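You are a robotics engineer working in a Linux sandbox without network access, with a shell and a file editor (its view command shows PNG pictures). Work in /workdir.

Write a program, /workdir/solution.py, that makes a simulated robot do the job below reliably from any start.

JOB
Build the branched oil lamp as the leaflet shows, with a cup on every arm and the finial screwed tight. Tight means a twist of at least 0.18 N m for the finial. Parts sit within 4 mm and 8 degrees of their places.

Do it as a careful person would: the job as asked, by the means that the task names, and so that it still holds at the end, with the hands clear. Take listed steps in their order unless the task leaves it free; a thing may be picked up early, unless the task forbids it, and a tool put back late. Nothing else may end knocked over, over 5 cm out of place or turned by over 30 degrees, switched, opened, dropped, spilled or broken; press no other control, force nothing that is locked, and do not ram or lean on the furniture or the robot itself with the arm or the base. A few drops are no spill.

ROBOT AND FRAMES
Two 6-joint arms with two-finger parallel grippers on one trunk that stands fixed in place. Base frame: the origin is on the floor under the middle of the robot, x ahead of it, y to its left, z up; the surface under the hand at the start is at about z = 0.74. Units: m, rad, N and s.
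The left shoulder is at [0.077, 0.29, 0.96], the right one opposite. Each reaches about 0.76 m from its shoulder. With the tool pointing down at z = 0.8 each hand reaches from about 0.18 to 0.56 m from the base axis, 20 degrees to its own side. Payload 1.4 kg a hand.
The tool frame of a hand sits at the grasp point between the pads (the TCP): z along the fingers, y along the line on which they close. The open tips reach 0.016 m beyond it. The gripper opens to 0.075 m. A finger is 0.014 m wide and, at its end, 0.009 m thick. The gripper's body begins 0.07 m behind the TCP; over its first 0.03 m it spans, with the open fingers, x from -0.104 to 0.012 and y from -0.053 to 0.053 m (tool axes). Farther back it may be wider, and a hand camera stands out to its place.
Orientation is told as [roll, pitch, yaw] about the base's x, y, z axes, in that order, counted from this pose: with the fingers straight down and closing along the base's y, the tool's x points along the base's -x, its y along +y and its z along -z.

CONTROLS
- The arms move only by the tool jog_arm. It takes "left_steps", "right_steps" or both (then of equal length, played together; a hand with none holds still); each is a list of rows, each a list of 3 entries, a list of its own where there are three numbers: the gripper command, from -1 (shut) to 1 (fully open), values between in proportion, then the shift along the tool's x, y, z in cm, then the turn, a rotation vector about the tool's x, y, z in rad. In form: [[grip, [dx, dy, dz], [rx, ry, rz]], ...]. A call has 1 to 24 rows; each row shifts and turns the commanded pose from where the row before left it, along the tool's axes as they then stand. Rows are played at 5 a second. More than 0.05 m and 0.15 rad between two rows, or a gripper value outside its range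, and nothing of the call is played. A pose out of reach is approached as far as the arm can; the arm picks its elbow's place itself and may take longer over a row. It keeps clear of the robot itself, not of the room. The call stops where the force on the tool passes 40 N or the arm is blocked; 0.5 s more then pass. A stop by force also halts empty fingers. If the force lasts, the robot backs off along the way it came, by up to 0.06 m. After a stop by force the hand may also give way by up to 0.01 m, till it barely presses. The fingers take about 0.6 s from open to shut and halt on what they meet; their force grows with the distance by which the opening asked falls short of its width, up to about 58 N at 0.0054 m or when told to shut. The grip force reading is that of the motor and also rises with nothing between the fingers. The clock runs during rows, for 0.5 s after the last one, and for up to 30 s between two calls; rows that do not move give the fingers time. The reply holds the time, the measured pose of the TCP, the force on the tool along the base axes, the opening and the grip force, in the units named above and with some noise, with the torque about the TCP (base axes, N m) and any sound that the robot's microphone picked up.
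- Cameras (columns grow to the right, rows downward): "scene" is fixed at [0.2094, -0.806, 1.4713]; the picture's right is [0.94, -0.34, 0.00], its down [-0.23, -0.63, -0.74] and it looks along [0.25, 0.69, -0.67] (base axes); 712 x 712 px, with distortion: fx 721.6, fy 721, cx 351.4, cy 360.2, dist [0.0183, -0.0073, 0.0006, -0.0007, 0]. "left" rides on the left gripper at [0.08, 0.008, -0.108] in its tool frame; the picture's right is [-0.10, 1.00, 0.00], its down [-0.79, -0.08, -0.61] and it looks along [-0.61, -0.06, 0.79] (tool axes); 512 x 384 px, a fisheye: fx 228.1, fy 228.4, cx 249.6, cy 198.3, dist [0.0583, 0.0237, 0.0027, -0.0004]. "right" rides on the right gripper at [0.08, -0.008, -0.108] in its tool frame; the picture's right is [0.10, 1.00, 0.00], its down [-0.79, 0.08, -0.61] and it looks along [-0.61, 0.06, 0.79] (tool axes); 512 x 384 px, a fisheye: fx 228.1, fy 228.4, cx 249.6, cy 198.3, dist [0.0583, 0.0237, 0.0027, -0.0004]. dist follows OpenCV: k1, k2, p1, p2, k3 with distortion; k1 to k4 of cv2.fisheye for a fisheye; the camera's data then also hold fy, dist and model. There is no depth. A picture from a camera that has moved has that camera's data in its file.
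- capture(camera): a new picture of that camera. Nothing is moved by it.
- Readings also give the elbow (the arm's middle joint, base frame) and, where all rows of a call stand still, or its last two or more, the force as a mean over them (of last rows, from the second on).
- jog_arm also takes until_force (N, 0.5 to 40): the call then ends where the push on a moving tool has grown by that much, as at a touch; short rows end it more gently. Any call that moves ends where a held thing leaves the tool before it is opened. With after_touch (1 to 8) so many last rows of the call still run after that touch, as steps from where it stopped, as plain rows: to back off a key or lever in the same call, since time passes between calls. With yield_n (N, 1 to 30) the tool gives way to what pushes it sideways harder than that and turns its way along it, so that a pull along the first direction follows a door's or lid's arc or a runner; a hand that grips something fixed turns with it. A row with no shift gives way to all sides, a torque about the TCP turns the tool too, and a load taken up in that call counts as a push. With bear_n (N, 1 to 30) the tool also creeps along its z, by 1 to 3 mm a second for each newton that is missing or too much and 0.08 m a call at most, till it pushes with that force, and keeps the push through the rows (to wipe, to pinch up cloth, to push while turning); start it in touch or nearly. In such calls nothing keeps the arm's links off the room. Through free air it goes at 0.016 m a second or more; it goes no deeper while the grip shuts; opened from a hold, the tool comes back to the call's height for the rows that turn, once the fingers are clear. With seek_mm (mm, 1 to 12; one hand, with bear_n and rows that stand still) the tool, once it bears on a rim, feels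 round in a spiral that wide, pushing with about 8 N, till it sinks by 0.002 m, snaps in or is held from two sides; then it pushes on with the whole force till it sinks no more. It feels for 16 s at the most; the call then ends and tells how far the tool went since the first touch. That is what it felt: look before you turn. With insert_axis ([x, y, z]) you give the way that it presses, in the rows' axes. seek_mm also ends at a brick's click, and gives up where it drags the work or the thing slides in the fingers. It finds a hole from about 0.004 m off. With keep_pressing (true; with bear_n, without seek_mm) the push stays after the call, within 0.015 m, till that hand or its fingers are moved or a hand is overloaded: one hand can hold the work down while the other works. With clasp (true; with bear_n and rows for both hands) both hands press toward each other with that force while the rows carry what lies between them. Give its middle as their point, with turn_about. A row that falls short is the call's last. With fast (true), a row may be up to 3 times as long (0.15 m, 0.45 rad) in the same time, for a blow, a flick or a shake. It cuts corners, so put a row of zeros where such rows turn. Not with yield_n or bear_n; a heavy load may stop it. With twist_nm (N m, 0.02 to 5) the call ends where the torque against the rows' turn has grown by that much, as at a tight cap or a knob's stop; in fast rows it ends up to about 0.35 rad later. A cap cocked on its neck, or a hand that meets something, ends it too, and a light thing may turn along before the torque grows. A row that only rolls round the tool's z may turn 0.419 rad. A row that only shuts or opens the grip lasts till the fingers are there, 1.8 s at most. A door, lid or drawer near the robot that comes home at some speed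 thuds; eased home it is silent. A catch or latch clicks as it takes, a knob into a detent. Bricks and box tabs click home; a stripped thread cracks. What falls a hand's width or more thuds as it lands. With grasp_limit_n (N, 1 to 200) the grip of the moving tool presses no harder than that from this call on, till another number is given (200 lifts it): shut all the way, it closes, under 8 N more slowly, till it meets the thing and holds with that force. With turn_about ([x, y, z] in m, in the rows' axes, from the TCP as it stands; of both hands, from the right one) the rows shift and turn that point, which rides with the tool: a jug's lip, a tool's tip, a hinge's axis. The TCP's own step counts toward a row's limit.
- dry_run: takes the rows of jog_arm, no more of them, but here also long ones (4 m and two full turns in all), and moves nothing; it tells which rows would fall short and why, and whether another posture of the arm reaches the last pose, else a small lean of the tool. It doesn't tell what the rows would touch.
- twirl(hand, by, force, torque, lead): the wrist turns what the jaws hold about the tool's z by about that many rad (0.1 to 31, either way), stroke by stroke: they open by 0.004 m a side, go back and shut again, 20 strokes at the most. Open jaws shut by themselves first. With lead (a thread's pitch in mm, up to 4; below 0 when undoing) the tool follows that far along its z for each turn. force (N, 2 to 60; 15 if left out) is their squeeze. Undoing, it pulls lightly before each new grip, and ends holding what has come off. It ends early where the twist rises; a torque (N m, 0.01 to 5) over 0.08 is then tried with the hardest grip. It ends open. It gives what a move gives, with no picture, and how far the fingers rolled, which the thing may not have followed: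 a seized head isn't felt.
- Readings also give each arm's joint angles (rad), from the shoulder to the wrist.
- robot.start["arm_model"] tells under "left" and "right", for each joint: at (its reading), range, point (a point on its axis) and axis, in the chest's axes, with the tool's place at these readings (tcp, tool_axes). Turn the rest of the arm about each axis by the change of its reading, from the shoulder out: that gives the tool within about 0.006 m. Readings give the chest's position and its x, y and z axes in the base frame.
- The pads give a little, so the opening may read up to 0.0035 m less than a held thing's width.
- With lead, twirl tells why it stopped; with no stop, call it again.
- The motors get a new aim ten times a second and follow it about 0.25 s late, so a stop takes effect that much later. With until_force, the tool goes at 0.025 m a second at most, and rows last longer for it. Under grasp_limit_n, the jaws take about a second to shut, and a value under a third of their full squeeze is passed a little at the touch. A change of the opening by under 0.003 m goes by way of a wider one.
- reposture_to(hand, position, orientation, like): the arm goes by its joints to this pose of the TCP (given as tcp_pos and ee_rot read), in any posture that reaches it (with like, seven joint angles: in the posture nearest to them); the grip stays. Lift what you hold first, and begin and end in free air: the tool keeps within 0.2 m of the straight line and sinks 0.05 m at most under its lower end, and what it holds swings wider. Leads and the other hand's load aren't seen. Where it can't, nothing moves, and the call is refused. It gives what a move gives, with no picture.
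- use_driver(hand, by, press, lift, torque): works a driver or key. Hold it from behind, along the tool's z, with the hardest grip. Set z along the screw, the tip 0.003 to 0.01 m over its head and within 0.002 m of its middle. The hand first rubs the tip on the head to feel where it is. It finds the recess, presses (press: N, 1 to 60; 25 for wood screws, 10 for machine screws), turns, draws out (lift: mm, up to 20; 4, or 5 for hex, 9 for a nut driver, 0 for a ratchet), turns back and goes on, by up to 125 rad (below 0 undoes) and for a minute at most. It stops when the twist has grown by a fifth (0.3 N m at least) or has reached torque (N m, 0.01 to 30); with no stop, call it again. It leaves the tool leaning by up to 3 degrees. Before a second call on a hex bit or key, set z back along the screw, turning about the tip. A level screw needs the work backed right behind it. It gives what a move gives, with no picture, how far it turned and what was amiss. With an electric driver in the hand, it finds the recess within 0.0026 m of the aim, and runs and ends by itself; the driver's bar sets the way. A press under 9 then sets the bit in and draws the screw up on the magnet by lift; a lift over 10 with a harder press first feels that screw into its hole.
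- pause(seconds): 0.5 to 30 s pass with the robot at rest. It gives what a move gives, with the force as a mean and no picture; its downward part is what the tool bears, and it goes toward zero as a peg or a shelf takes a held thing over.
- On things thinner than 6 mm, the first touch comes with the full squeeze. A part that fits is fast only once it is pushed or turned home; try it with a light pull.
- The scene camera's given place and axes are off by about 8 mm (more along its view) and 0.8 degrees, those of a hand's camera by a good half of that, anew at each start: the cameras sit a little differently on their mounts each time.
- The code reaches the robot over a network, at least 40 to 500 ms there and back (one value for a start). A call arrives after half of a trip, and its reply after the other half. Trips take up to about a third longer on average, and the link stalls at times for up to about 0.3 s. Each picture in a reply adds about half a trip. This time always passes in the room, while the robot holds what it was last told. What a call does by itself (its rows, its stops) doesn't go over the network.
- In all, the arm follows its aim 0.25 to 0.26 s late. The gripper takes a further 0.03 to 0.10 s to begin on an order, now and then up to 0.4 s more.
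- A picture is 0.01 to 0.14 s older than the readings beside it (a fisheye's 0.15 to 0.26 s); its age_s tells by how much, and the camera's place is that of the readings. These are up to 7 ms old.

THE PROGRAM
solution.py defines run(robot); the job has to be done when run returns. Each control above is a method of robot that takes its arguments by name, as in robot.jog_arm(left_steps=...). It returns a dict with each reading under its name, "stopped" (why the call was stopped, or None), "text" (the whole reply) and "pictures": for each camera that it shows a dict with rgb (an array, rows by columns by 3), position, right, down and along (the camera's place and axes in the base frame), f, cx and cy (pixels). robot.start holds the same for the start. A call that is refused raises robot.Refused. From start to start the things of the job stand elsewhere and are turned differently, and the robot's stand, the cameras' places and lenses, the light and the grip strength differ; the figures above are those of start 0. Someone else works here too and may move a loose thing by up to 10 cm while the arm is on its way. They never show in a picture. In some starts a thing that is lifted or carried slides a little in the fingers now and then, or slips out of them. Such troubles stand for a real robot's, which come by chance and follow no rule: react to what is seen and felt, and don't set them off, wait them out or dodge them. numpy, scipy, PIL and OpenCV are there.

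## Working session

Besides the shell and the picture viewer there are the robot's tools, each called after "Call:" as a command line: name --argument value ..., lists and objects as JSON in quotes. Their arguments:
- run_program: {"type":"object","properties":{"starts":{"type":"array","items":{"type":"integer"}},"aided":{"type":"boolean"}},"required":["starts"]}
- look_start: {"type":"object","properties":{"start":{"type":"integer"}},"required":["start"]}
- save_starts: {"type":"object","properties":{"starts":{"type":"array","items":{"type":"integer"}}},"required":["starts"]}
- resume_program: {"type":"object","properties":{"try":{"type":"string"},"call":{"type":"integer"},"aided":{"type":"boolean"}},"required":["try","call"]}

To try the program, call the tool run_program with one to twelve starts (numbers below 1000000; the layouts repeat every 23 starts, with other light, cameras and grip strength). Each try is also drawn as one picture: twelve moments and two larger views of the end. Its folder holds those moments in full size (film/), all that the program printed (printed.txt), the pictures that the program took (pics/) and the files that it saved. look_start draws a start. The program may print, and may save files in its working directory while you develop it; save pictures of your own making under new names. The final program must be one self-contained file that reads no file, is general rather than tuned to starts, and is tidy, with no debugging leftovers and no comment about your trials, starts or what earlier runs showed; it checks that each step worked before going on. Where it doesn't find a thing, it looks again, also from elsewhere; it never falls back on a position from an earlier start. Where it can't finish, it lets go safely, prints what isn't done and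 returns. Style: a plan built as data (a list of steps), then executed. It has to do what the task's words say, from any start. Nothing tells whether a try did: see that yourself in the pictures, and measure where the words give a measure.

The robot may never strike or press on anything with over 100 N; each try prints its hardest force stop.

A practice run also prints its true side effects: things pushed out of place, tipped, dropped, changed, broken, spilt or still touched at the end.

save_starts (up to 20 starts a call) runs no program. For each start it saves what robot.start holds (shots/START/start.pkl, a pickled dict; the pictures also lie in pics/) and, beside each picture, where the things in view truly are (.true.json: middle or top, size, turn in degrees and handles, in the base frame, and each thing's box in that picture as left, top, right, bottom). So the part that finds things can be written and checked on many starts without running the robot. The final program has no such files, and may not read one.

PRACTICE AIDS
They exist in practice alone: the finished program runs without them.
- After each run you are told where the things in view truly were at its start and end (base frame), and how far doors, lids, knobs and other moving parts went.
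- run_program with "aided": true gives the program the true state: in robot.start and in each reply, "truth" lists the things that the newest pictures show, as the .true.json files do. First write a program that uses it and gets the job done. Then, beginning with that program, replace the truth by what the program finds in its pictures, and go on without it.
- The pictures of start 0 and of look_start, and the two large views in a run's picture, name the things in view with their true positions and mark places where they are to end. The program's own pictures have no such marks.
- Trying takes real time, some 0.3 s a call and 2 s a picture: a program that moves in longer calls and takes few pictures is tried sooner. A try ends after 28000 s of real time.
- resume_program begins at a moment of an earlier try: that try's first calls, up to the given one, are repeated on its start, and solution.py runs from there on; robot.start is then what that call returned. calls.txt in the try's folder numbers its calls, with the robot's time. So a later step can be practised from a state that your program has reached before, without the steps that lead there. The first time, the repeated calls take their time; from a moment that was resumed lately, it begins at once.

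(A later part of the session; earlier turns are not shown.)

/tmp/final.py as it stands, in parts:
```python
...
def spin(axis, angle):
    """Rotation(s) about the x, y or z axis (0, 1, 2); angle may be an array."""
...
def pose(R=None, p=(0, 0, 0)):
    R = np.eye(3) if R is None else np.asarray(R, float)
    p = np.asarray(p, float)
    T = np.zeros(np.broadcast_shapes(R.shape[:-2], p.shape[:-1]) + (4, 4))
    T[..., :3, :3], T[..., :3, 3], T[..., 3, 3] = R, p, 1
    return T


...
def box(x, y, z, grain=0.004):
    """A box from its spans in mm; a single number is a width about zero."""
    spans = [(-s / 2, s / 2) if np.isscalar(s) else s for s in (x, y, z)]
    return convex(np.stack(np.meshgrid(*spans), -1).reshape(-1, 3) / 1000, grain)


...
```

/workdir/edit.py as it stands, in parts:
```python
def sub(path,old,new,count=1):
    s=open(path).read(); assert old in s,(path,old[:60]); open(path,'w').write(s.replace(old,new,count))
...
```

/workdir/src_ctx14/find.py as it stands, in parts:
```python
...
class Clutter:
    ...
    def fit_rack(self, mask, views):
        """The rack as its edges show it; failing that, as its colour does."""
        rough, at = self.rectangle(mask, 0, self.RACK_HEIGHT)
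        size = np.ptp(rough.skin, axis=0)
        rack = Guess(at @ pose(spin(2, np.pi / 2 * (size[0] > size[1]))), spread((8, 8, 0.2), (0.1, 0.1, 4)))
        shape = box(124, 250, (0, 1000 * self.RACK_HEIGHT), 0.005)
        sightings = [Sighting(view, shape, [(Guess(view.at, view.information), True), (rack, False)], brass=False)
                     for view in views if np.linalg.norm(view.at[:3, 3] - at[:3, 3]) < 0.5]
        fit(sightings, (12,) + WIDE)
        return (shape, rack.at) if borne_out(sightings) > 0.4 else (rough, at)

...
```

```bash
cd /workdir && sed -n '1418p;1535p' /tmp/final.py; cat src/skills.py
```

```text
        turns = [spin(2, yaw) @ spin(1, tilt) for tilt in np.radians((55, 80, 105, 130)) for yaw in np.arange(10) * np.pi / 5]
        shape, lengthwise = box(124, 250, (0, 1000 * self.RACK_HEIGHT), 0.005), pose(spin(2, np.pi / 2 * (size[0] > size[1])))


# ---------------------------------------------------------------- taking and putting

LIGHT, FIRM, HARDEST = 12, 30, 200  # grip forces
LIFT = 13                           # how much of the lamp's weight a hand takes, within its payload


@contextmanager
def retreating(retreat):
    """Gets a hand out of a tight place before a trouble is passed on."""
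    try:
        yield
    except Trouble:
        retreat()
        raise


def in_hand(hand, thing, place):
    """Makes a thing the hand's own. Between the pads it may slide and swing; it rolls only in a loose hold."""
    degrees = (1, 4, 1) if hand.hold.firm else (8, 6, 8) if thing.kind in HUBS else (2, 5, 2)
    thing.put(hand, place, spread((2, 0.7, 2), degrees, inv(hand.tool) @ place))


def still_there(bench, thing, views):
    """Fits a thing that is about to be taken to new pictures; tells whether they show it. Of the lamp, less will do."""
    there = bench.confirm(thing, views) or bench.brass_at(thing, views)[0] > 0.45
    if thing is not bench.lamp:
        return there
    foot, rod = map(borne_out, bench.refit(thing.family[:2], views, True).values())
    return there or rod > 0.45 or min(foot, rod) > 0.28


def reach_for(bench, hand, thing, grasp):
    """Brings the open fingers round a thing, by what the hand's camera shows. For a lying arm they touch the table."""
    passed = thing.host is hand.other
    bench.spread_fingers(hand, grasp.opening)
    bench.go(hand, drawn_back(thing.place @ grasp.start, STANDOFF))
    with retreating(lambda: hand.glide(drawn_back(thing.place @ grasp.start, STANDOFF))):
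        for back in (0.02, 0.0):
            views = [bench.eyes.look(hand)] + [hand.other.view] * passed
            bench.check_rack(views[0])
            gone = [] if passed else bench.gone(views[0])
            if thing not in gone and not still_there(bench, thing, views):
                gone.append(thing)
            for lost in gone * (not passed):
                bench.lose(lost)
            if gone:
                raise Trouble(f'the {gone[0].kind} is not where it was')
            tool = drawn_back(thing.place @ grasp.start, back)
            clearance = skin_of(gripper(hand.side, tool, grasp.opening)[4:])[:, 2].min() - TABLE
            flat = thing.kind in HUBS and clearance < 0.005
            hand.settle(moved(tool, 0.002 * flat * EZ), 0.002 if back else 0.0012)
        if flat:
            hand.glide(moved(tool, -(clearance + 0.005) * EZ), 0.002)


def take_hold(bench, hand, thing, grasp, force=FIRM):
    """Shuts the fingers on a thing. If its width is not what it should be, the thing has to be looked for anew."""
    place = thing.place @ grasp.start @ inv(grasp.tools)
    place = moved(place, -apply(inv(hand.tool) @ place, grasp.pinch)[1] * hand.tool[:3, 1])
    hand.grip(0.0, grasp_limit_n=force)
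    log('  width %.1f of %.1f' % (hand.width * 1e3, grasp.width * 1e3))
    if not -0.005 < hand.width - grasp.width < (0.003 if grasp.firm else 0.006):
        hand.grip(max(grasp.opening, hand.width + SLACK))
        hand.glide(drawn_back(hand.tool, STANDOFF))
        if thing.host is None:
            bench.lose(thing)
        raise Trouble(f'the fingers did not close on the {thing.kind} as they should')
    hand.hold, hand.mishaps, grasp.width = grasp, 0, max(grasp.width, hand.width)
    in_hand(hand, thing, place)


def see_hold(bench, hand, others=()):
    """Finds how a part sits in the fingers; tells whether the pictures show it there."""
    thing = hand.load
    if hand.width < 0.003:
        raise Slip(thing)
    hand.sure = bench.confirm(thing, [bench.eyes.look(hand), *others])
    return hand.sure


def check_hold(bench, hand, others=()):
    if not see_hold(bench, hand, others):
        raise Trouble(f'the {hand.load.kind} does not sit in the fingers as it should')


def pick(bench, hand, thing, grasp):
    bench.latest = [(thing.kind, grasp.pinch)]
    reach_for(bench, hand, thing, grasp)
    take_hold(bench, hand, thing, grasp)
    hand.glide(moved(hand.tool, 0.04 * EZ))
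    check_hold(bench, hand)


def let_go(hand, place, host=None, slack=SLACK):
    """Eases a part's weight on to the table or its host, opens the fingers and draws them back."""
    hand.contact = hand.weight * EZ
    with suppress(Slip):
        hand.glide(hand.tool)
        hand.grip(hand.hold.width + slack)
    hand.contact, hand.bias, hand.opening = np.zeros(3), np.zeros(6), min(hand.hold.width + slack, Hand.OPEN)
    if host:
        hand.load.put(host, place, looseness(hand.load.kind))
    else:
        hand.load.lay(place)
    hand.glide(drawn_back(hand.tool, 0.045))


def put_down(bench, hand, place, lean):
    """Sets a part down on the table, and finds where it has come to rest."""
    thing = hand.load
    bench.go(hand, moved(place, 0.03 * EZ) @ hand.grasp)
    seen = see_hold(bench, hand)
    bench.check_rack(hand.view)
    if seen:
        hand.settle(moved(place, 0.006 * EZ) @ hand.grasp, 0.002)
    hand.glide(moved(place, -0.002 * EZ) @ hand.grasp, 0.004)
    let_go(hand, lain(thing, place, lean), slack=SLACK if seen else 3 * SLACK)
    if not seen or bench.confirm(thing, [bench.eyes.look(hand)]) < 0.8:
        hand.grip(hand.width + 3 * SLACK)           # in case it hangs between the fingers
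        bench.lose(thing)
        bench.find_missing()


def drag(hand, start, end):
    """Slides the held lamp from one place on the table to another, with most of its weight in the hand."""
    way = (end - start)[:3, 3]
    hand.contact = (hand.weight - LIFT) * (EZ - 0.5 * way / max(np.linalg.norm(way), 0.01))
    hand.follow([between(start, end, s) @ hand.grasp for s in np.linspace(0, 1, 3 + pieces(np.linalg.norm(way), 0.01))])
    log('  slid', untwist(inv(end @ hand.grasp) @ hand.tool) * U, hand.force, hand.width)


def feel_yaw(hand, place, grasp):
    """Turns the place of the lamp as its square rod is turned, by the rod's widths from three bearings."""
    bearings, widths, yaws = [], [], np.radians(np.arange(-45, 45, 0.5))
    for turn in (-0.25, 0.25, 0.0):
        hand.grip(0.02)
        hand.glide(place @ pose(spin(2, turn)) @ grasp, shake=True)
        hand.grip(0.0, grasp_limit_n=LIGHT)
        x, y = (inv(place) @ hand.tool)[:2, 1]
        bearings, widths = bearings + [np.arctan2(y, x)], widths + [hand.width]
    off = yaws[:, None] - bearings
    misses = widths - 0.008 * (np.abs(np.cos(off)) + np.abs(np.sin(off)))
    best = (misses.var(1) + 0.3 * misses.mean(1) ** 2).argmin()
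    log('  felt', np.array(bearings), np.array(widths) * 1e3, np.degrees(yaws[best]), misses[best] * 1e3)
    return place @ pose(spin(2, yaws[best]))


def slide(bench, hand, grasp, goal):
    """Slides the lamp over the table by its rod. It turns only while it slides, so a long turn takes some swaying."""
    def standing():
        place = foot.place
        return pose(swing(place[:3, 2], EZ) @ place[:3, :3], np.r_[apply(place, grasp.pinch)[:2], TABLE])

    foot = bench.lamp
    bench.park(hand.other)
    reach_for(bench, hand, foot, grasp)
    take_hold(bench, hand, foot, grasp, HARDEST)
    start = standing()
    distance, turn = gap(start, goal)
    sways = [(-1) ** k * SWAY for k in range(int(np.ceil((turn / 5 - distance) / 0.04)))]
    corners = np.array([start[:3, 3]] + [goal[:3, 3] + sway for sway in sways + [0]])
    along = np.r_[0, np.cumsum(np.linalg.norm(np.diff(corners, axis=0), axis=1) + 0.001)]
    for corner, share in zip(corners[1:], along[1:] / along[-1]):
        drag(hand, standing(), pose(between(start, goal, share)[:3, :3], corner))
    for _ in range(2):
        if gap(standing(), goal)[0] > 0.01:
            drag(hand, standing(), goal)
    place, hand.contact = standing(), hand.weight * EZ
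    hand.glide(hand.tool)
    let_go(hand, feel_yaw(hand, place, inv(place) @ hand.tool) if hand.width > 0.0083 else place)
    bench.yaw_known = True
    bench.align_lamp()


def hand_over(bench, giver, take, place):
    taker, thing = giver.other, giver.load
    bench.go(giver, place @ giver.grasp)
    check_hold(bench, giver)
    reach_for(bench, taker, thing, take)
    take_hold(bench, taker, thing, take)
    giver.grip(giver.hold.width + SLACK)
    giver.glide(drawn_back(giver.tool, 0.05))
    check_hold(bench, taker, [bench.eyes.look(giver)])
    bench.park(giver)


# ---------------------------------------------------------------- mounting

GAP = 0.003                         # how far above its host a part is lined up
AHEAD = {'cross hub': 0.033, 'straight hub': 0.055}     # how far (rad) a hub is dragged back when the finial is tightened
TAPS = 0.0007 * np.sqrt(np.arange(18))[:, None] * spin(2, 2.4 * np.arange(18))[:, :, 0]       # where to try, round the aim


def watch_seat(bench, way, view):
    """A low picture of a seat by the free hand, from out of the way.

    It looks across the line of sight of another picture; the finial, though, shows only between the fingers."""
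    def liking(toward):
        return -2.5 * (toward @ sight) ** 2 - 4 * (toward[:, 2] - 0.3) ** 2

    sight = way.hand.tool[:3, 1] if way.kind == 'finial' else unit((view.at[:3, 3] - way.mouth) * (1, 1, 0))
    return bench.watch(way.hand.other, way.mouth, liking, 0.12, 0.035, Obstacles((way.path(), 0.004)))


def line_up(bench, way, watchers):
    """Brings a held part just over its seat, by pictures that show both; gives the hands that now watch the seat."""
    hand, thing = way.hand, way.hand.load
    host = bench.mounted('bowl')[0] if way.kind == 'finial' else way.hosts         # the bowl hides most of the rod
    views = [bench.eyes.glance(each) for each in [hand] + watchers]
    views += watch_seat(bench, way, views[-1])
    things = [thing, host] + [host.host] * (host.kind in (*HUBS, 'bowl'))
    for doubtful in (thing, host, None):
        seen = bench.refit(things, views, True, way.mouth)
        if min(borne_out(seen[thing]), borne_out(seen[host])) > 0.45:
            break
        if doubtful and borne_out(seen[doubtful]) <= 0.45:
            bench.confirm(doubtful, views)
    log('  off', untwist(inv(way.hosts.place @ way.seats) @ thing.place) * U - [0, 0, lead(way.kind) * 1000, 0, 0, 0])
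    hand.sure = borne_out(seen[thing]) >= 0.35
    if not hand.sure:
        raise Trouble(f'the {thing.kind} does not sit in the fingers as it should')
    if borne_out(seen[host]) < 0.25:
        bench.lose(bench.lamp)
        raise Trouble(f'the {host.kind} is not where it was')
    hand.settle(way.aim(lead(way.kind) + (hover(way.kind) if way.kind == 'finial' else GAP)), 0.001)
    return [hand.other] * (len(views) > 1)


def tap(way, aside, depth=0.006):
    """Sets a part down on its host, a little beside its aim; tells how far it got below the host's top."""
    top = lead(way.kind)
    way.hand.follow([moved(way.aim(top + height), aside) for height in np.r_[GAP, GAP, -np.arange(0, depth + 0.001, 0.003)]])
    log('  tap', aside[:2] * 1e3, (way.hand.tool - way.aim(top))[:3, 3] * 1e3)
    return top - way.height


def enter(way):
    """Taps a part on its host, here and there about its aim, till it goes in; tells whether it did.

    Many taps would drag an arm aside, so a cup gets only a few."""
    return any(tap(way, aside) > 0.003 for aside in TAPS[:7 if way.kind == 'cup' else None])


def caught(hand):
    """Whether the thread holds the finial against a light pull."""
    tool = hand.tool
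    hand.glide(moved(tool, 0.008 * EZ), 0.003)
    log('  pulled', (hand.tool - tool)[:3, 3] * 1e3)
    return (hand.tool - tool)[2, 3] < 0.0015


def find_thread(way):
    """Taps the finial on the rod till it drops on to the thread. The drop is small, so the rod's top is felt first."""
    hand, depths = way.hand, []
    for side in (-0.006, 0.006) * 2:
        if caught(hand):
            return True
        depths.append(tap(way, side * hand.tool[:3, 1], 0.009))
        if side > 0:
            hand.load.at = hand.load.at @ shift(z=min(depths[-2:]))
    return any(caught(hand) or tap(way, 1.4 * aside, 0.009) > 0.0012 for aside in TAPS) or caught(hand)


def sink(way, height):
    """Lowers a part to a height over its seat, bit by bit, wiggling it where it sticks; tells whether it got there."""
    for _ in range(12):
        goal = max(height, way.height - 0.02)
        way.hand.glide(way.aim(goal), 0.005, shake=goal == height)
        if way.height > goal + 0.007:
            turns = [pose(spin(2, yaw)) for yaw in (0.1, 0.2, 0.1, 0, -0.1, -0.2, -0.1, 0)]
            way.hand.follow([way.aim(goal + 0.005, turn) for turn in turns], True)
            log('  wiggled', (way.height - goal) * 1e3)
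        if goal == height or way.height > goal + 0.012:
            break
    return way.height < height + 0.007


def lift_off(way, height):
    """Lifts a part off its seat, stretch by stretch; tells whether it came."""
    for _ in range(12):
        way.hand.glide(way.aim(min(way.height + 0.025, height)), 0.006)
        if way.height > height - 0.004:
            return True
    return False


def on_pin(bench, way, views):
    """Whether the pictures show the held cup down on its pin, rather than standing on top of it.

    The hub tips under a light push, so the cup may sink just as far in either case: the arm is fitted both ways."""
    arm, start, height, tries = way.hosts, way.hosts.at, way.height, []
    for above, benefit in ((0.0, 0.0), (lead('cup'), 0.1)):
        arm.at, arm.information = start @ pose(spin(1, (above - height) / REACH[arm.kind])), arm.doubt
        sightings = sightings_of(arm, views, bench.solids([arm]) + bench.clutter.screens, fixed=True)
        fit(sightings)
        tries.append((borne_out(sightings) + likeness(sightings) + benefit, way.height))
    log('  on pin', height * 1e3, np.array(tries) * (1, 1000))
    arm.at, (score, height) = start, max(tries)
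    return score > 0.85 and height < 0.004


def plug(bench, way, watchers):
    """Pushes an arm's peg down its socket, or a cup down its pin; tells whether it is felt and seen to be there."""
    sink(way, -0.003)
    log('  pushed', way.height * 1e3)
    views = [bench.eyes.glance(each) for each in [way.hand] + watchers]
    if way.kind == 'cup':
        return way.height < 0.004 and on_pin(bench, way, views)
    bench.refit([way.hand.load, way.hosts], views, True, way.mouth)
    log('  plugged', untwist(inv(way.hosts.place @ way.seats) @ way.hand.load.place) * U)
    return way.height < 0.003


def thread(bench, way, watchers):
    """Lowers a part down the rod; tells whether it went. A hub is left turned ahead, within its play."""
    hand, thing = way.hand, way.hand.load
    if way.pivot:
        if not sink(way, way.turning):
            return False
        place, grasp = thing.place, hand.hold.as_held(hand)
        hand.grip(0.0, grasp_limit_n=LIGHT)
        hand.follow([place @ grasp.pivoted(s * way.pivot).tools for s in np.linspace(0, 1, 12)])
        hand.grip(0.0, grasp_limit_n=FIRM)
        in_hand(hand, thing, place)
        bench.confirm(thing, [bench.eyes.glance(hand)])
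    if not sink(way, way.drop - 0.001) and not way.pivot:
        return False
    if way.kind in AHEAD:
        way.seats = way.seats @ pose(spin(2, AHEAD[way.kind]))
        sink(way, way.drop - 0.001)
    return True


class Strokes:
    """The strokes by which a hand turns the finial down its thread."""
    PITCH, TRAVEL = 0.00125 / (2 * np.pi), 0.0065       # how far it sinks for each rad, and in all
    SNUG, TIGHT = 0.15, 0.35                            # twists, as they are read: the joints' friction is in them

    def __init__(self, hand):
        self.hand, self.home, self.axis, self.turned = hand, hand.tool, hand.load.place[:3, 3], 0.0

    def aim(self, angle, lift=0.0):
        """The tool's pose at some angle into a stroke."""
        sunk = min(self.PITCH * (self.turned + angle), self.TRAVEL)
        return moved(shift(*self.axis) @ pose(spin(2, -angle)) @ shift(*-self.axis) @ self.home, (lift - sunk) * EZ)

    @property
    def angle(self):
        return -untwist(self.hand.tool @ inv(self.home))[5]

    @property
    def twist(self):
        return min(self.hand.torque[2], -self.hand.torque @ self.hand.reading[:3, 2])

    def turn(self):
        """Makes a stroke; tells whether the finial has come to bear. A free stroke shows where the thread's axis lies."""
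        hand, start = self.hand, self.hand.tool
        with suppress(Slip):
            stop = hand.follow([self.aim(angle) for angle in np.linspace(self.angle, STROKE, 21)[1:]], twist_nm=self.SNUG)
            log('  stroke %.1f %.2f' % (self.turned, self.angle), stop, 'off', (hand.tool - self.aim(self.angle))[:3, 3] * 1e3, 'F', hand.force, 'T', hand.torque, '%.2f w %.1f' % (self.twist, hand.width * 1e3))
            if not stop and self.twist < self.SNUG:
                stroke = (hand.tool @ inv(start))[:2, :2]
                self.axis[:2] = np.linalg.solve(np.eye(2) - stroke, hand.tool[:2, 3] - stroke @ start[:2, 3])
                return False
        return True

    def regrip(self, force):
        """Goes back with open fingers, for the next stroke."""
        hand, angle = self.hand, self.angle
        with suppress(Slip):
            hand.glide(hand.tool, shake=True)
            hand.grip(0.042)
        hand.opening = 0.042
        hand.follow([self.aim(back, 0.004) for back in np.linspace(angle, 0, 2 + pieces(abs(angle), 0.12))])
        self.turned += angle
        with suppress(Trouble):
            hand.settle(self.aim(0), 0.0015)
        hand.grip(0.0, grasp_limit_n=force)
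        log('  regrip', force, 'off', (hand.tool - self.aim(0))[:3, 3] * 1e3, 'w %.1f' % (hand.width * 1e3))
        if hand.width < 0.012:
            raise Slip(hand.load)

    def tighten(self):
        """Makes a stroke by small steps, till the twist has twice been read as tight; tells whether it has."""
        twists = [0.0]
        with suppress(Slip):
            for angle in np.arange(0.05, STROKE, 0.05):
                self.hand.follow([self.aim(angle)])
                twists.append(self.twist)
                log('  tighten %.3f %.3f' % (angle, self.angle), 'off', (self.hand.tool - self.aim(self.angle))[:3, 3] * 1e3, 'F', self.hand.force, 'T', self.hand.torque, '%.2f w %.1f' % (self.twist, self.hand.width * 1e3))
                if min(twists[-2:]) > self.TIGHT:
                    return True
        return False


def screw(bench, way, watchers=()):
    """Starts the finial on its thread and turns it till it is tight; tells whether the thread took it."""
    hand = way.hand
    hand.contact = (hand.weight + 3) * EZ
    hand.glide(hand.tool, shake=True)
    strokes = Strokes(hand)
    snug, hand.contact = strokes.turn(), hand.weight * EZ
    hand.glide(hand.tool, shake=True)
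    if not caught(hand):
        hand.contact = np.zeros(3)
        return False
    for _ in range(24):
        strokes.regrip(HARDEST if snug else FIRM)
        bench.tight = snug and strokes.tighten()
        if bench.tight:
            break
        snug = strokes.twist > strokes.SNUG if snug else strokes.turn()
    return True


def sits(bench, thing, views, slack):
    """Whether the pictures show a part on its seat. It can't lie deeper than that: there the host's place is at fault."""
    if not views or bench.confirm(thing, views) < 0.6:
        return False
    off = inv(thing.seat) @ thing.at
    log('  sits', untwist(off) * U)
    return (np.linalg.norm(off[:2, 3]) < 0.0035 + slack and -0.006 < off[2, 3] < 0.004 + slack
            and off[2, 2] > np.cos(0.12 + 30 * slack))


def check_seat(bench, thing, views, slack=0.0):
    """Makes sure that a part is on its seat, with a closer look if these pictures leave a doubt."""
    if not sits(bench, thing, views, slack):
        thing.at, views = thing.seat, bench.look_round(thing.middle, (-0.8, 0.0, 0.8), 0.5, 0.12, 0.04)
        if thing.kind != 'cup' or not bench.confirm(thing.host, views):
            bench.refit([thing.host], views)
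        if not sits(bench, thing, views, slack):
            host = thing.host
            bench.lose(thing)
            raise Trouble(f'the {thing.kind} does not sit on the {host.kind}')


def insert(bench, way):
    """Gets a held part from over its seat on to it, in several tries; gives the hands that watch."""
    begin, finish = (find_thread, screw) if way.kind == 'finial' else (enter, thread if way.kind in HEIGHTS else plug)
    watchers = line_up(bench, way, [])
    for _ in range(4):
        watchers = line_up(bench, way, watchers)
        if begin(way) and finish(bench, way, watchers):
            return watchers
        if not lift_off(way, lead(way.kind) + GAP):
            return watchers
    raise Trouble(f'the {way.kind} does not go on the {way.hosts.kind}')


def release(bench, way, watchers=()):
    """Lets a mounted part go, and checks that it sits right."""
    thing = way.hand.load
    log('  end', untwist(inv(way.hosts.place @ way.seats) @ thing.place) * U)
    thing.seat = way.seats
    let_go(way.hand, way.hosts.place @ thing.seat, way.hosts)
    check_seat(bench, thing, [bench.eyes.glance(each) for each in (way.hand, *watchers)])


def seat(bench, way):
    """Mounts the part that a hand holds. One that can't be lifted off again is let go where it is."""
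    above, watchers = lead(way.kind) + hover(way.kind), []
    bench.go(way.hand, way.aim(above))
    see_hold(bench, way.hand)
    try:
        watchers = insert(bench, way)
    except Trouble as trouble:
        if not isinstance(trouble, Slip) and lift_off(way, above):
            raise
    release(bench, way, watchers)
```

```bash
cd /workdir && cat src/job.py
```

```text
# ---------------------------------------------------------------- the steps of the job

def cheapest(plans):
    return min(plans, key=lambda plan: plan[0], default=None)


def next_move(bench, thing, grace):
    """The next move of a part on a way to its seat, by one hand or by both: a skill and its arguments, or None."""
    hands = [thing.host] if thing.host else bench.nearest_hands(thing.middle)
    direct = cheapest(plan for hand in hands for plan in plan_direct(bench, hand, thing, grace))
    if direct:
        way = direct[1]
        return (seat, way) if thing.host else (pick, way.hand, thing, way.grasps)
    for giver in hands * bool(thing.kind in HUBS or thing.fallen or thing.host):
        passing = plan_pass(bench, giver, thing, grace)
        if passing:
            return (hand_over, giver, *passing[1:]) if thing.host else (pick, giver, thing, passing[0])
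    return None


def leads_on(bench, thing, place):
    """Whether a part would have a way to its seat if it lay at this place."""
    now = thing.host, thing.place, thing.doubt
    thing.lay(place)
    move = next_move(bench, thing, 0.0)
    thing.put(*now)
    return move is not None


def choose_staging(bench, thing, zones, grace, due):
    """A hand, grasp, place and lean to put a part down with. For one that is due, dead ends are added to the zones."""
    plans = []
    for _ in range(8):
        best = cheapest((cost, hand, *plan) for hand in ([thing.host] if thing.host else bench.hands)
                        for cost, *plan in plan_stagings(bench, hand, thing, zones, grace))
        if not best:
            break
        place = lain(thing, *best[3:])
        if not due or leads_on(bench, thing, place):
            return best[1:]
        plans.append(best[1:])
        zones.append((apply(place, thing.shape.middle),) * 2 + (-0.01,))
    return plans[0] if plans else None


def stage(bench, thing, zones=(), grace=0.0, due=False):
    """Puts a part in a free and handy place, outside the lamp's room and these zones; tells whether there was a way."""
    narrow = lamp_zones(bench) + list(zones)
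    if thing.host is None:
        plan = choose_staging(bench, thing, narrow, grace, due)
        if not plan:
            return False
        pick(bench, plan[0], thing, plan[1])
    plan = choose_staging(bench, thing, narrow, 0.0, due) or choose_staging(bench, thing, lamp_zones(bench), 0.0, False)
    if not plan:
        raise Trouble(f'there is no room to put the {thing.kind} down')
    put_down(bench, thing.host, *plan[2:])
    return True


def clear_one(bench, zones, but=None):
    """Takes one part out of some zones, the deepest that can be taken; tells whether there was one."""
    depths = {thing: leeway(zones, skin_of([thing.solid])).min() for thing in bench.loose() if thing is not but}
    return any(stage(bench, thing, zones) for thing in sorted(depths, key=depths.get) if depths[thing] < 0)


def find_parts(bench):
    """Finds all parts. One that does not sit surely in the fingers is put down, to be found anew."""
    if bench.eyes.map is None:
        bench.survey()
    bench.find_missing()
    if bench.missing()['foot']:
        raise Trouble('the foot is not to be seen')
    for thing in bench.held():
        if not thing.host.sure:
            stage(bench, thing)


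def place_foot(bench):
    """Clears the workplace and the way there, and slides the foot to it. Once parts are on it, less will do."""
    for attempt in range(5):
        distance, turn = (0.05, 0.28) if bench.mounted('dish') or attempt > 2 else (0.02, 0.2)
        place = bench.lamp.at
        if bench.yaw_known and np.linalg.norm(place[:3, 3] - workplace(bench)) < distance and askew(place) < turn:
            return
        for thing in bench.held():
            stage(bench, thing)
        for _ in range(16):
            if not clear_one(bench, lamp_zones(bench)):
                break
        best = cheapest((cost, hand, grasp, end) for hand in bench.hands for cost, grasp, end in plan_slides(bench, hand))
        if best:
            slide(bench, *best[1:])
    if not bench.mounted('cross hub'):
        raise Trouble('the foot has not come to its place')


def make_way(bench, things, kind):
    """Moves something so that one of these parts may get to its seat; tells whether anything could be moved."""
    if bench.held():
        return stage(bench, things[0], due=things[0].kind == kind)
    return (clear_one(bench, lamp_zones(bench))
            or any(stage(bench, thing, [(thing.middle, thing.middle, 0.0)], grace, True)
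                   for grace in (0.0, 0.002, 0.004) for thing in things)
            or any(clear_one(bench, [approach_zone(thing)], thing) for thing in things))


def mount(bench, kind, count):
    """Brings the number of parts of a kind on the lamp up to this count. With each detour it gets less choosy."""
    detours = 0
    for _ in range(14):
        if len(bench.mounted(kind)) >= count:
            return
        things = bench.held() or sorted(bench.loose(kind), key=lambda part: np.linalg.norm(part.middle - bench.lamp.middle))
        graces = (0.0, 0.002) if bench.held() else [np.clip(0.0007 * (detours - 1), 0, 0.002)]
        moves = (next_move(bench, thing, grace) for grace in graces for thing in things if thing.kind == kind)
        skill, *arguments = next(filter(None, moves), [None])
        if skill:
            skill(bench, *arguments)
        elif make_way(bench, things, kind):
            detours += 1
        else:
            raise Trouble(f'no {kind} can be taken')
    raise Trouble(f'the {kind} does not get to its seat')


def tighten_finial(bench):
    """Takes hold of the finial once more, unless it is known to be tight."""
    finial = bench.mounted('finial')[0]
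    if not bench.tight:
        grasps = Grasps.drawn('finial', bench.rng, True)
        best = cheapest(plan for hand in bench.hands for plan in plan_mounts(bench, hand, finial, grasps, 0.001))
        if best:
            way = best[1]
            finial.at = pose(way.seats[:3, :3], finial.at[:3, 3])
            reach_for(bench, way.hand, finial, way.grasps)
            take_hold(bench, way.hand, finial, way.grasps)
            if screw(bench, way):
                release(bench, way)
    if not bench.tight:
        raise Trouble('the finial is not tight')


def inspect(bench):
    """Makes sure that all cups are still on their arms, and takes the hands away."""
    views = bench.look_round(apply(bench.lamp.at, 0.16 * EZ), (-0.9, 0.0, 0.9), 0.6, 0.22, 0.12)
    for cup in bench.mounted('cup'):
        check_seat(bench, cup, views, 0.003)
    for hand in bench.hands:
        bench.park(hand)


LEAFLET = [('dish', 1), ('short baluster', 1), ('cross hub', 1), ('long arm', 4), ('cup', 4), ('tall baluster', 1),
           ('straight hub', 1), ('short arm', 2), ('cup', 2), ('bowl', 1), ('finial', 1)]
ORDER = [kind for kind, count in LEAFLET for _ in range(count)]
PLAN = ([('find the parts', find_parts, ()), ('place the foot', place_foot, ())]
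        + [(f'mount {kind} {ORDER[:k + 1].count(kind)} of {COUNTS[kind]}', mount, (kind, ORDER[:k + 1].count(kind)))
           for k, kind in enumerate(ORDER)]
        + [('tighten the finial', tighten_finial, ()), ('inspect the lamp', inspect, ())])
SETBACKS = 12                       # how often one step may go wrong


def leave(bench):
    """Puts down what the hands hold, and takes them away."""
    for hand in bench.hands:
        try:
            if hand.load:
                stage(bench, hand.load)
            bench.park(hand)
        except (Trouble, hand.robot.Refused) as trouble:
            print(f'leaving: {trouble}')


def take_note(bench, trouble):
    """Draws the lessons from a setback. A hold that has seen two of them is not trusted any more."""
    if isinstance(trouble, Slip):
        bench.lose(trouble.thing)
    bench.mishaps, bench.latest = bench.mishaps + bench.latest, []
    for hand in bench.hands:
        hand.mishaps += 1
        hand.sure = hand.sure and hand.mishaps < 2


def carry_out(bench, plan):
    """Carries out the steps in order. After a setback it begins again: a step that is already done costs nothing."""
    setbacks, done, furthest = [0] * len(plan), 0, 0
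    while done < len(plan):
        name, step, arguments = plan[done]
        try:
            step(bench, *arguments)
            done += 1
        except (Trouble, bench.eyes.robot.Refused) as trouble:
            print(f'{name}: {trouble}')
            take_note(bench, trouble)
            setbacks[done] += 1
            if setbacks[done] == SETBACKS:
                leave(bench)
                return [name for name, _, _ in plan[done:]]
            done = 0
        if done > furthest:
            furthest, bench.mishaps, bench.latest = done, [], []
    return []


def run(robot):
    undone = carry_out(Bench(robot), PLAN)
    print('Not done: ' + ', '.join(undone) if undone else 'The lamp is built.')
```

```bash
cd /workdir && grep -n -B3 -A3 "turns = \[spin(2, yaw) @ spin(1, tilt) for tilt in np.radians((55\|shape, lengthwise = box" src/*.py; cat exp/full.py exp/e11.py | head -60
```

```text
src/find.py-214-
src/find.py-215-    def rolled(self, thing):
src/find.py-216-        """Fits of a round part that has been tipped about its middle, this way and that: its lump hardly tells how."""
src/find.py:217:        turns = [spin(2, yaw) @ spin(1, tilt) for tilt in np.radians((55, 80, 105, 130)) for yaw in np.arange(10) * np.pi / 5]
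src/find.py-218-        fits = [self.fitted(thing.kind, pose(R, thing.middle - R @ thing.shape.middle)) for R in turns]
src/find.py-219-        return [self.fitted(thing.kind, each.at) for each in sorted(fits, key=lambda each: -each.likeness)[:3]]
src/find.py-220-
--
src/find.py-331-        """The rack as its edges show it; failing that, as its colour does."""
src/find.py-332-        rough, at = self.rectangle(mask, 0, self.RACK_HEIGHT)
src/find.py-333-        size = np.ptp(rough.skin, axis=0)
src/find.py:334:        shape, lengthwise = box(124, 250, (0, 1000 * self.RACK_HEIGHT), 0.005), pose(spin(2, np.pi / 2 * (size[0] > size[1])))
src/find.py-335-        for aside in (0, -0.012, 0.012):
src/find.py-336-            rack = Guess(at @ lengthwise @ shift(x=aside), spread((8, 8, 0.2), (0.1, 0.1, 4)))
src/find.py-337-            sightings = [Sighting(view, shape, [(Guess(view.at, view.information), True), (rack, False)], brass=False)
STACK_ONLY=[]
def print(*a): log('PRINT',*a); builtins.print(R.n,*a)
def traced(name):
    f=globals()[name]
    def g(*a,**k):
        t=time.process_time()
        d=[x.side if isinstance(x,Hand) else '%s%s'%(x.kind,(x.middle*1e3).round()) if isinstance(x,Thing) else '%s %s pivot %.2f drop %.3f tilt %.0f'%(x.hand.side,x.kind,x.pivot,x.drop,np.degrees(np.arccos(-x.aim(0)[2,2] if x.hand.load else 1))) if isinstance(x,Mount) else 'grasp pinch %s z %s d %.1f'%((x.pinch*1e3).round(),x.tools[:3,2],x.depth*1e3) if isinstance(x,Grasps) else '' for x in a]
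        if not name.startswith('plan'): log(' >',name,*[x for x in d if x])
        r=f(*a,**k)
        if name.startswith('plan'): log(' ',name,*[x for x in d if x],'cpu %.1f'%(time.process_time()-t),len(r) if isinstance(r,list) else r is not None)
        return r
    globals()[name]=g
for name in 'pick put_down slide hand_over seat plan_direct plan_pass plan_stagings plan_slides'.split(): traced(name)
_search=Bench.search
def search(self,views,low,high):
    old=list(self.things); _search(self,views,low,high)
    log(' search',len(views),'found',[(t.kind,(t.middle*1e3).round().tolist(),round(float(t.likeness),2)) for t in self.things if t not in old][:3],'missing',{k:v for k,v in self.missing().items() if v})
Bench.search=search
import resource
def logged(bench,name,step):
    def g(*a):
        n=R.n; log('==',name)
        try: step(*a)
        except Trouble:
            if R.n>n and len(CK)<7: CK.append(1); checkpoint(str(R.n),(bench,))
            if START in STACK_ONLY and 'finial' in name and bench.mounted('bowl') and not bench.held() and R.n>n+60: raise RuntimeError('finial failed')
            raise
        if R.n>n:
            log('   done real %.0f cpu %.0f rss %d'%(time.time()-T0,time.process_time(),resource.getrusage(resource.RUSAGE_SELF).ru_maxrss//1024))
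            if not CK and step is find_parts: CK.append(1); checkpoint('boot',(bench,))
        if time.time()-T0>LIMIT: raise RuntimeError('time is up')
    return g
CK=[]; LIMIT=5400
START=int(os.getcwd().split('start')[-1].split('/')[0]) if 'start' in os.getcwd() else -1
def main(robot):
    bench=Bench(robot); plan=PLAN
    log('cwd',os.getcwd())
    if START in STACK_ONLY: plan=[p for p in PLAN if 'arm' not in p[0] and 'cup' not in p[0]]
    if START in STACK_ONLY: global SETBACKS; SETBACKS=3
    undone=carry_out(bench,[(n,logged(bench,n,s),a) for n,s,a in plan])
    print('undone',undone[:1],len(undone))
_missing=Bench.find_missing; SWEEPS=[0]
def find_missing(self):
    if any(self.missing().values()): SWEEPS[0]+=1
    if time.time()-T0>LIMIT: raise RuntimeError('time is up')
    _missing(self)
Bench.find_missing=find_missing
```

```bash
cd /workdir && python3 - <<'E'
from edit import sub
sub('src/find.py',"""        turns = [spin(2, yaw) @ spin(1, tilt) for tilt in np.radians((55, 80, 105, 130)) for yaw in np.arange(10) * np.pi / 5]
""","""        tilts, yaws = np.radians((55, 80, 105, 130)), np.arange(10) * np.pi / 5
        turns = [spin(2, yaw) @ spin(1, tilt) for tilt in tilts for yaw in yaws]
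""")
sub('src/find.py',"""        shape, lengthwise = box(124, 250, (0, 1000 * self.RACK_HEIGHT), 0.005), pose(spin(2, np.pi / 2 * (size[0] > size[1])))
""","""        shape = box(124, 250, (0, 1000 * self.RACK_HEIGHT), 0.005)
        lengthwise = pose(spin(2, np.pi / 2 * (size[0] > size[1])))
""")
E
./final.sh /tmp/final.py; awk 'length>125' /tmp/final.py; ./mk.sh exp/dbg.py exp/full.py exp/e11.py; rm -rf src_ctx19b; cp -r src src_ctx20a
```

```text
(no output)
```

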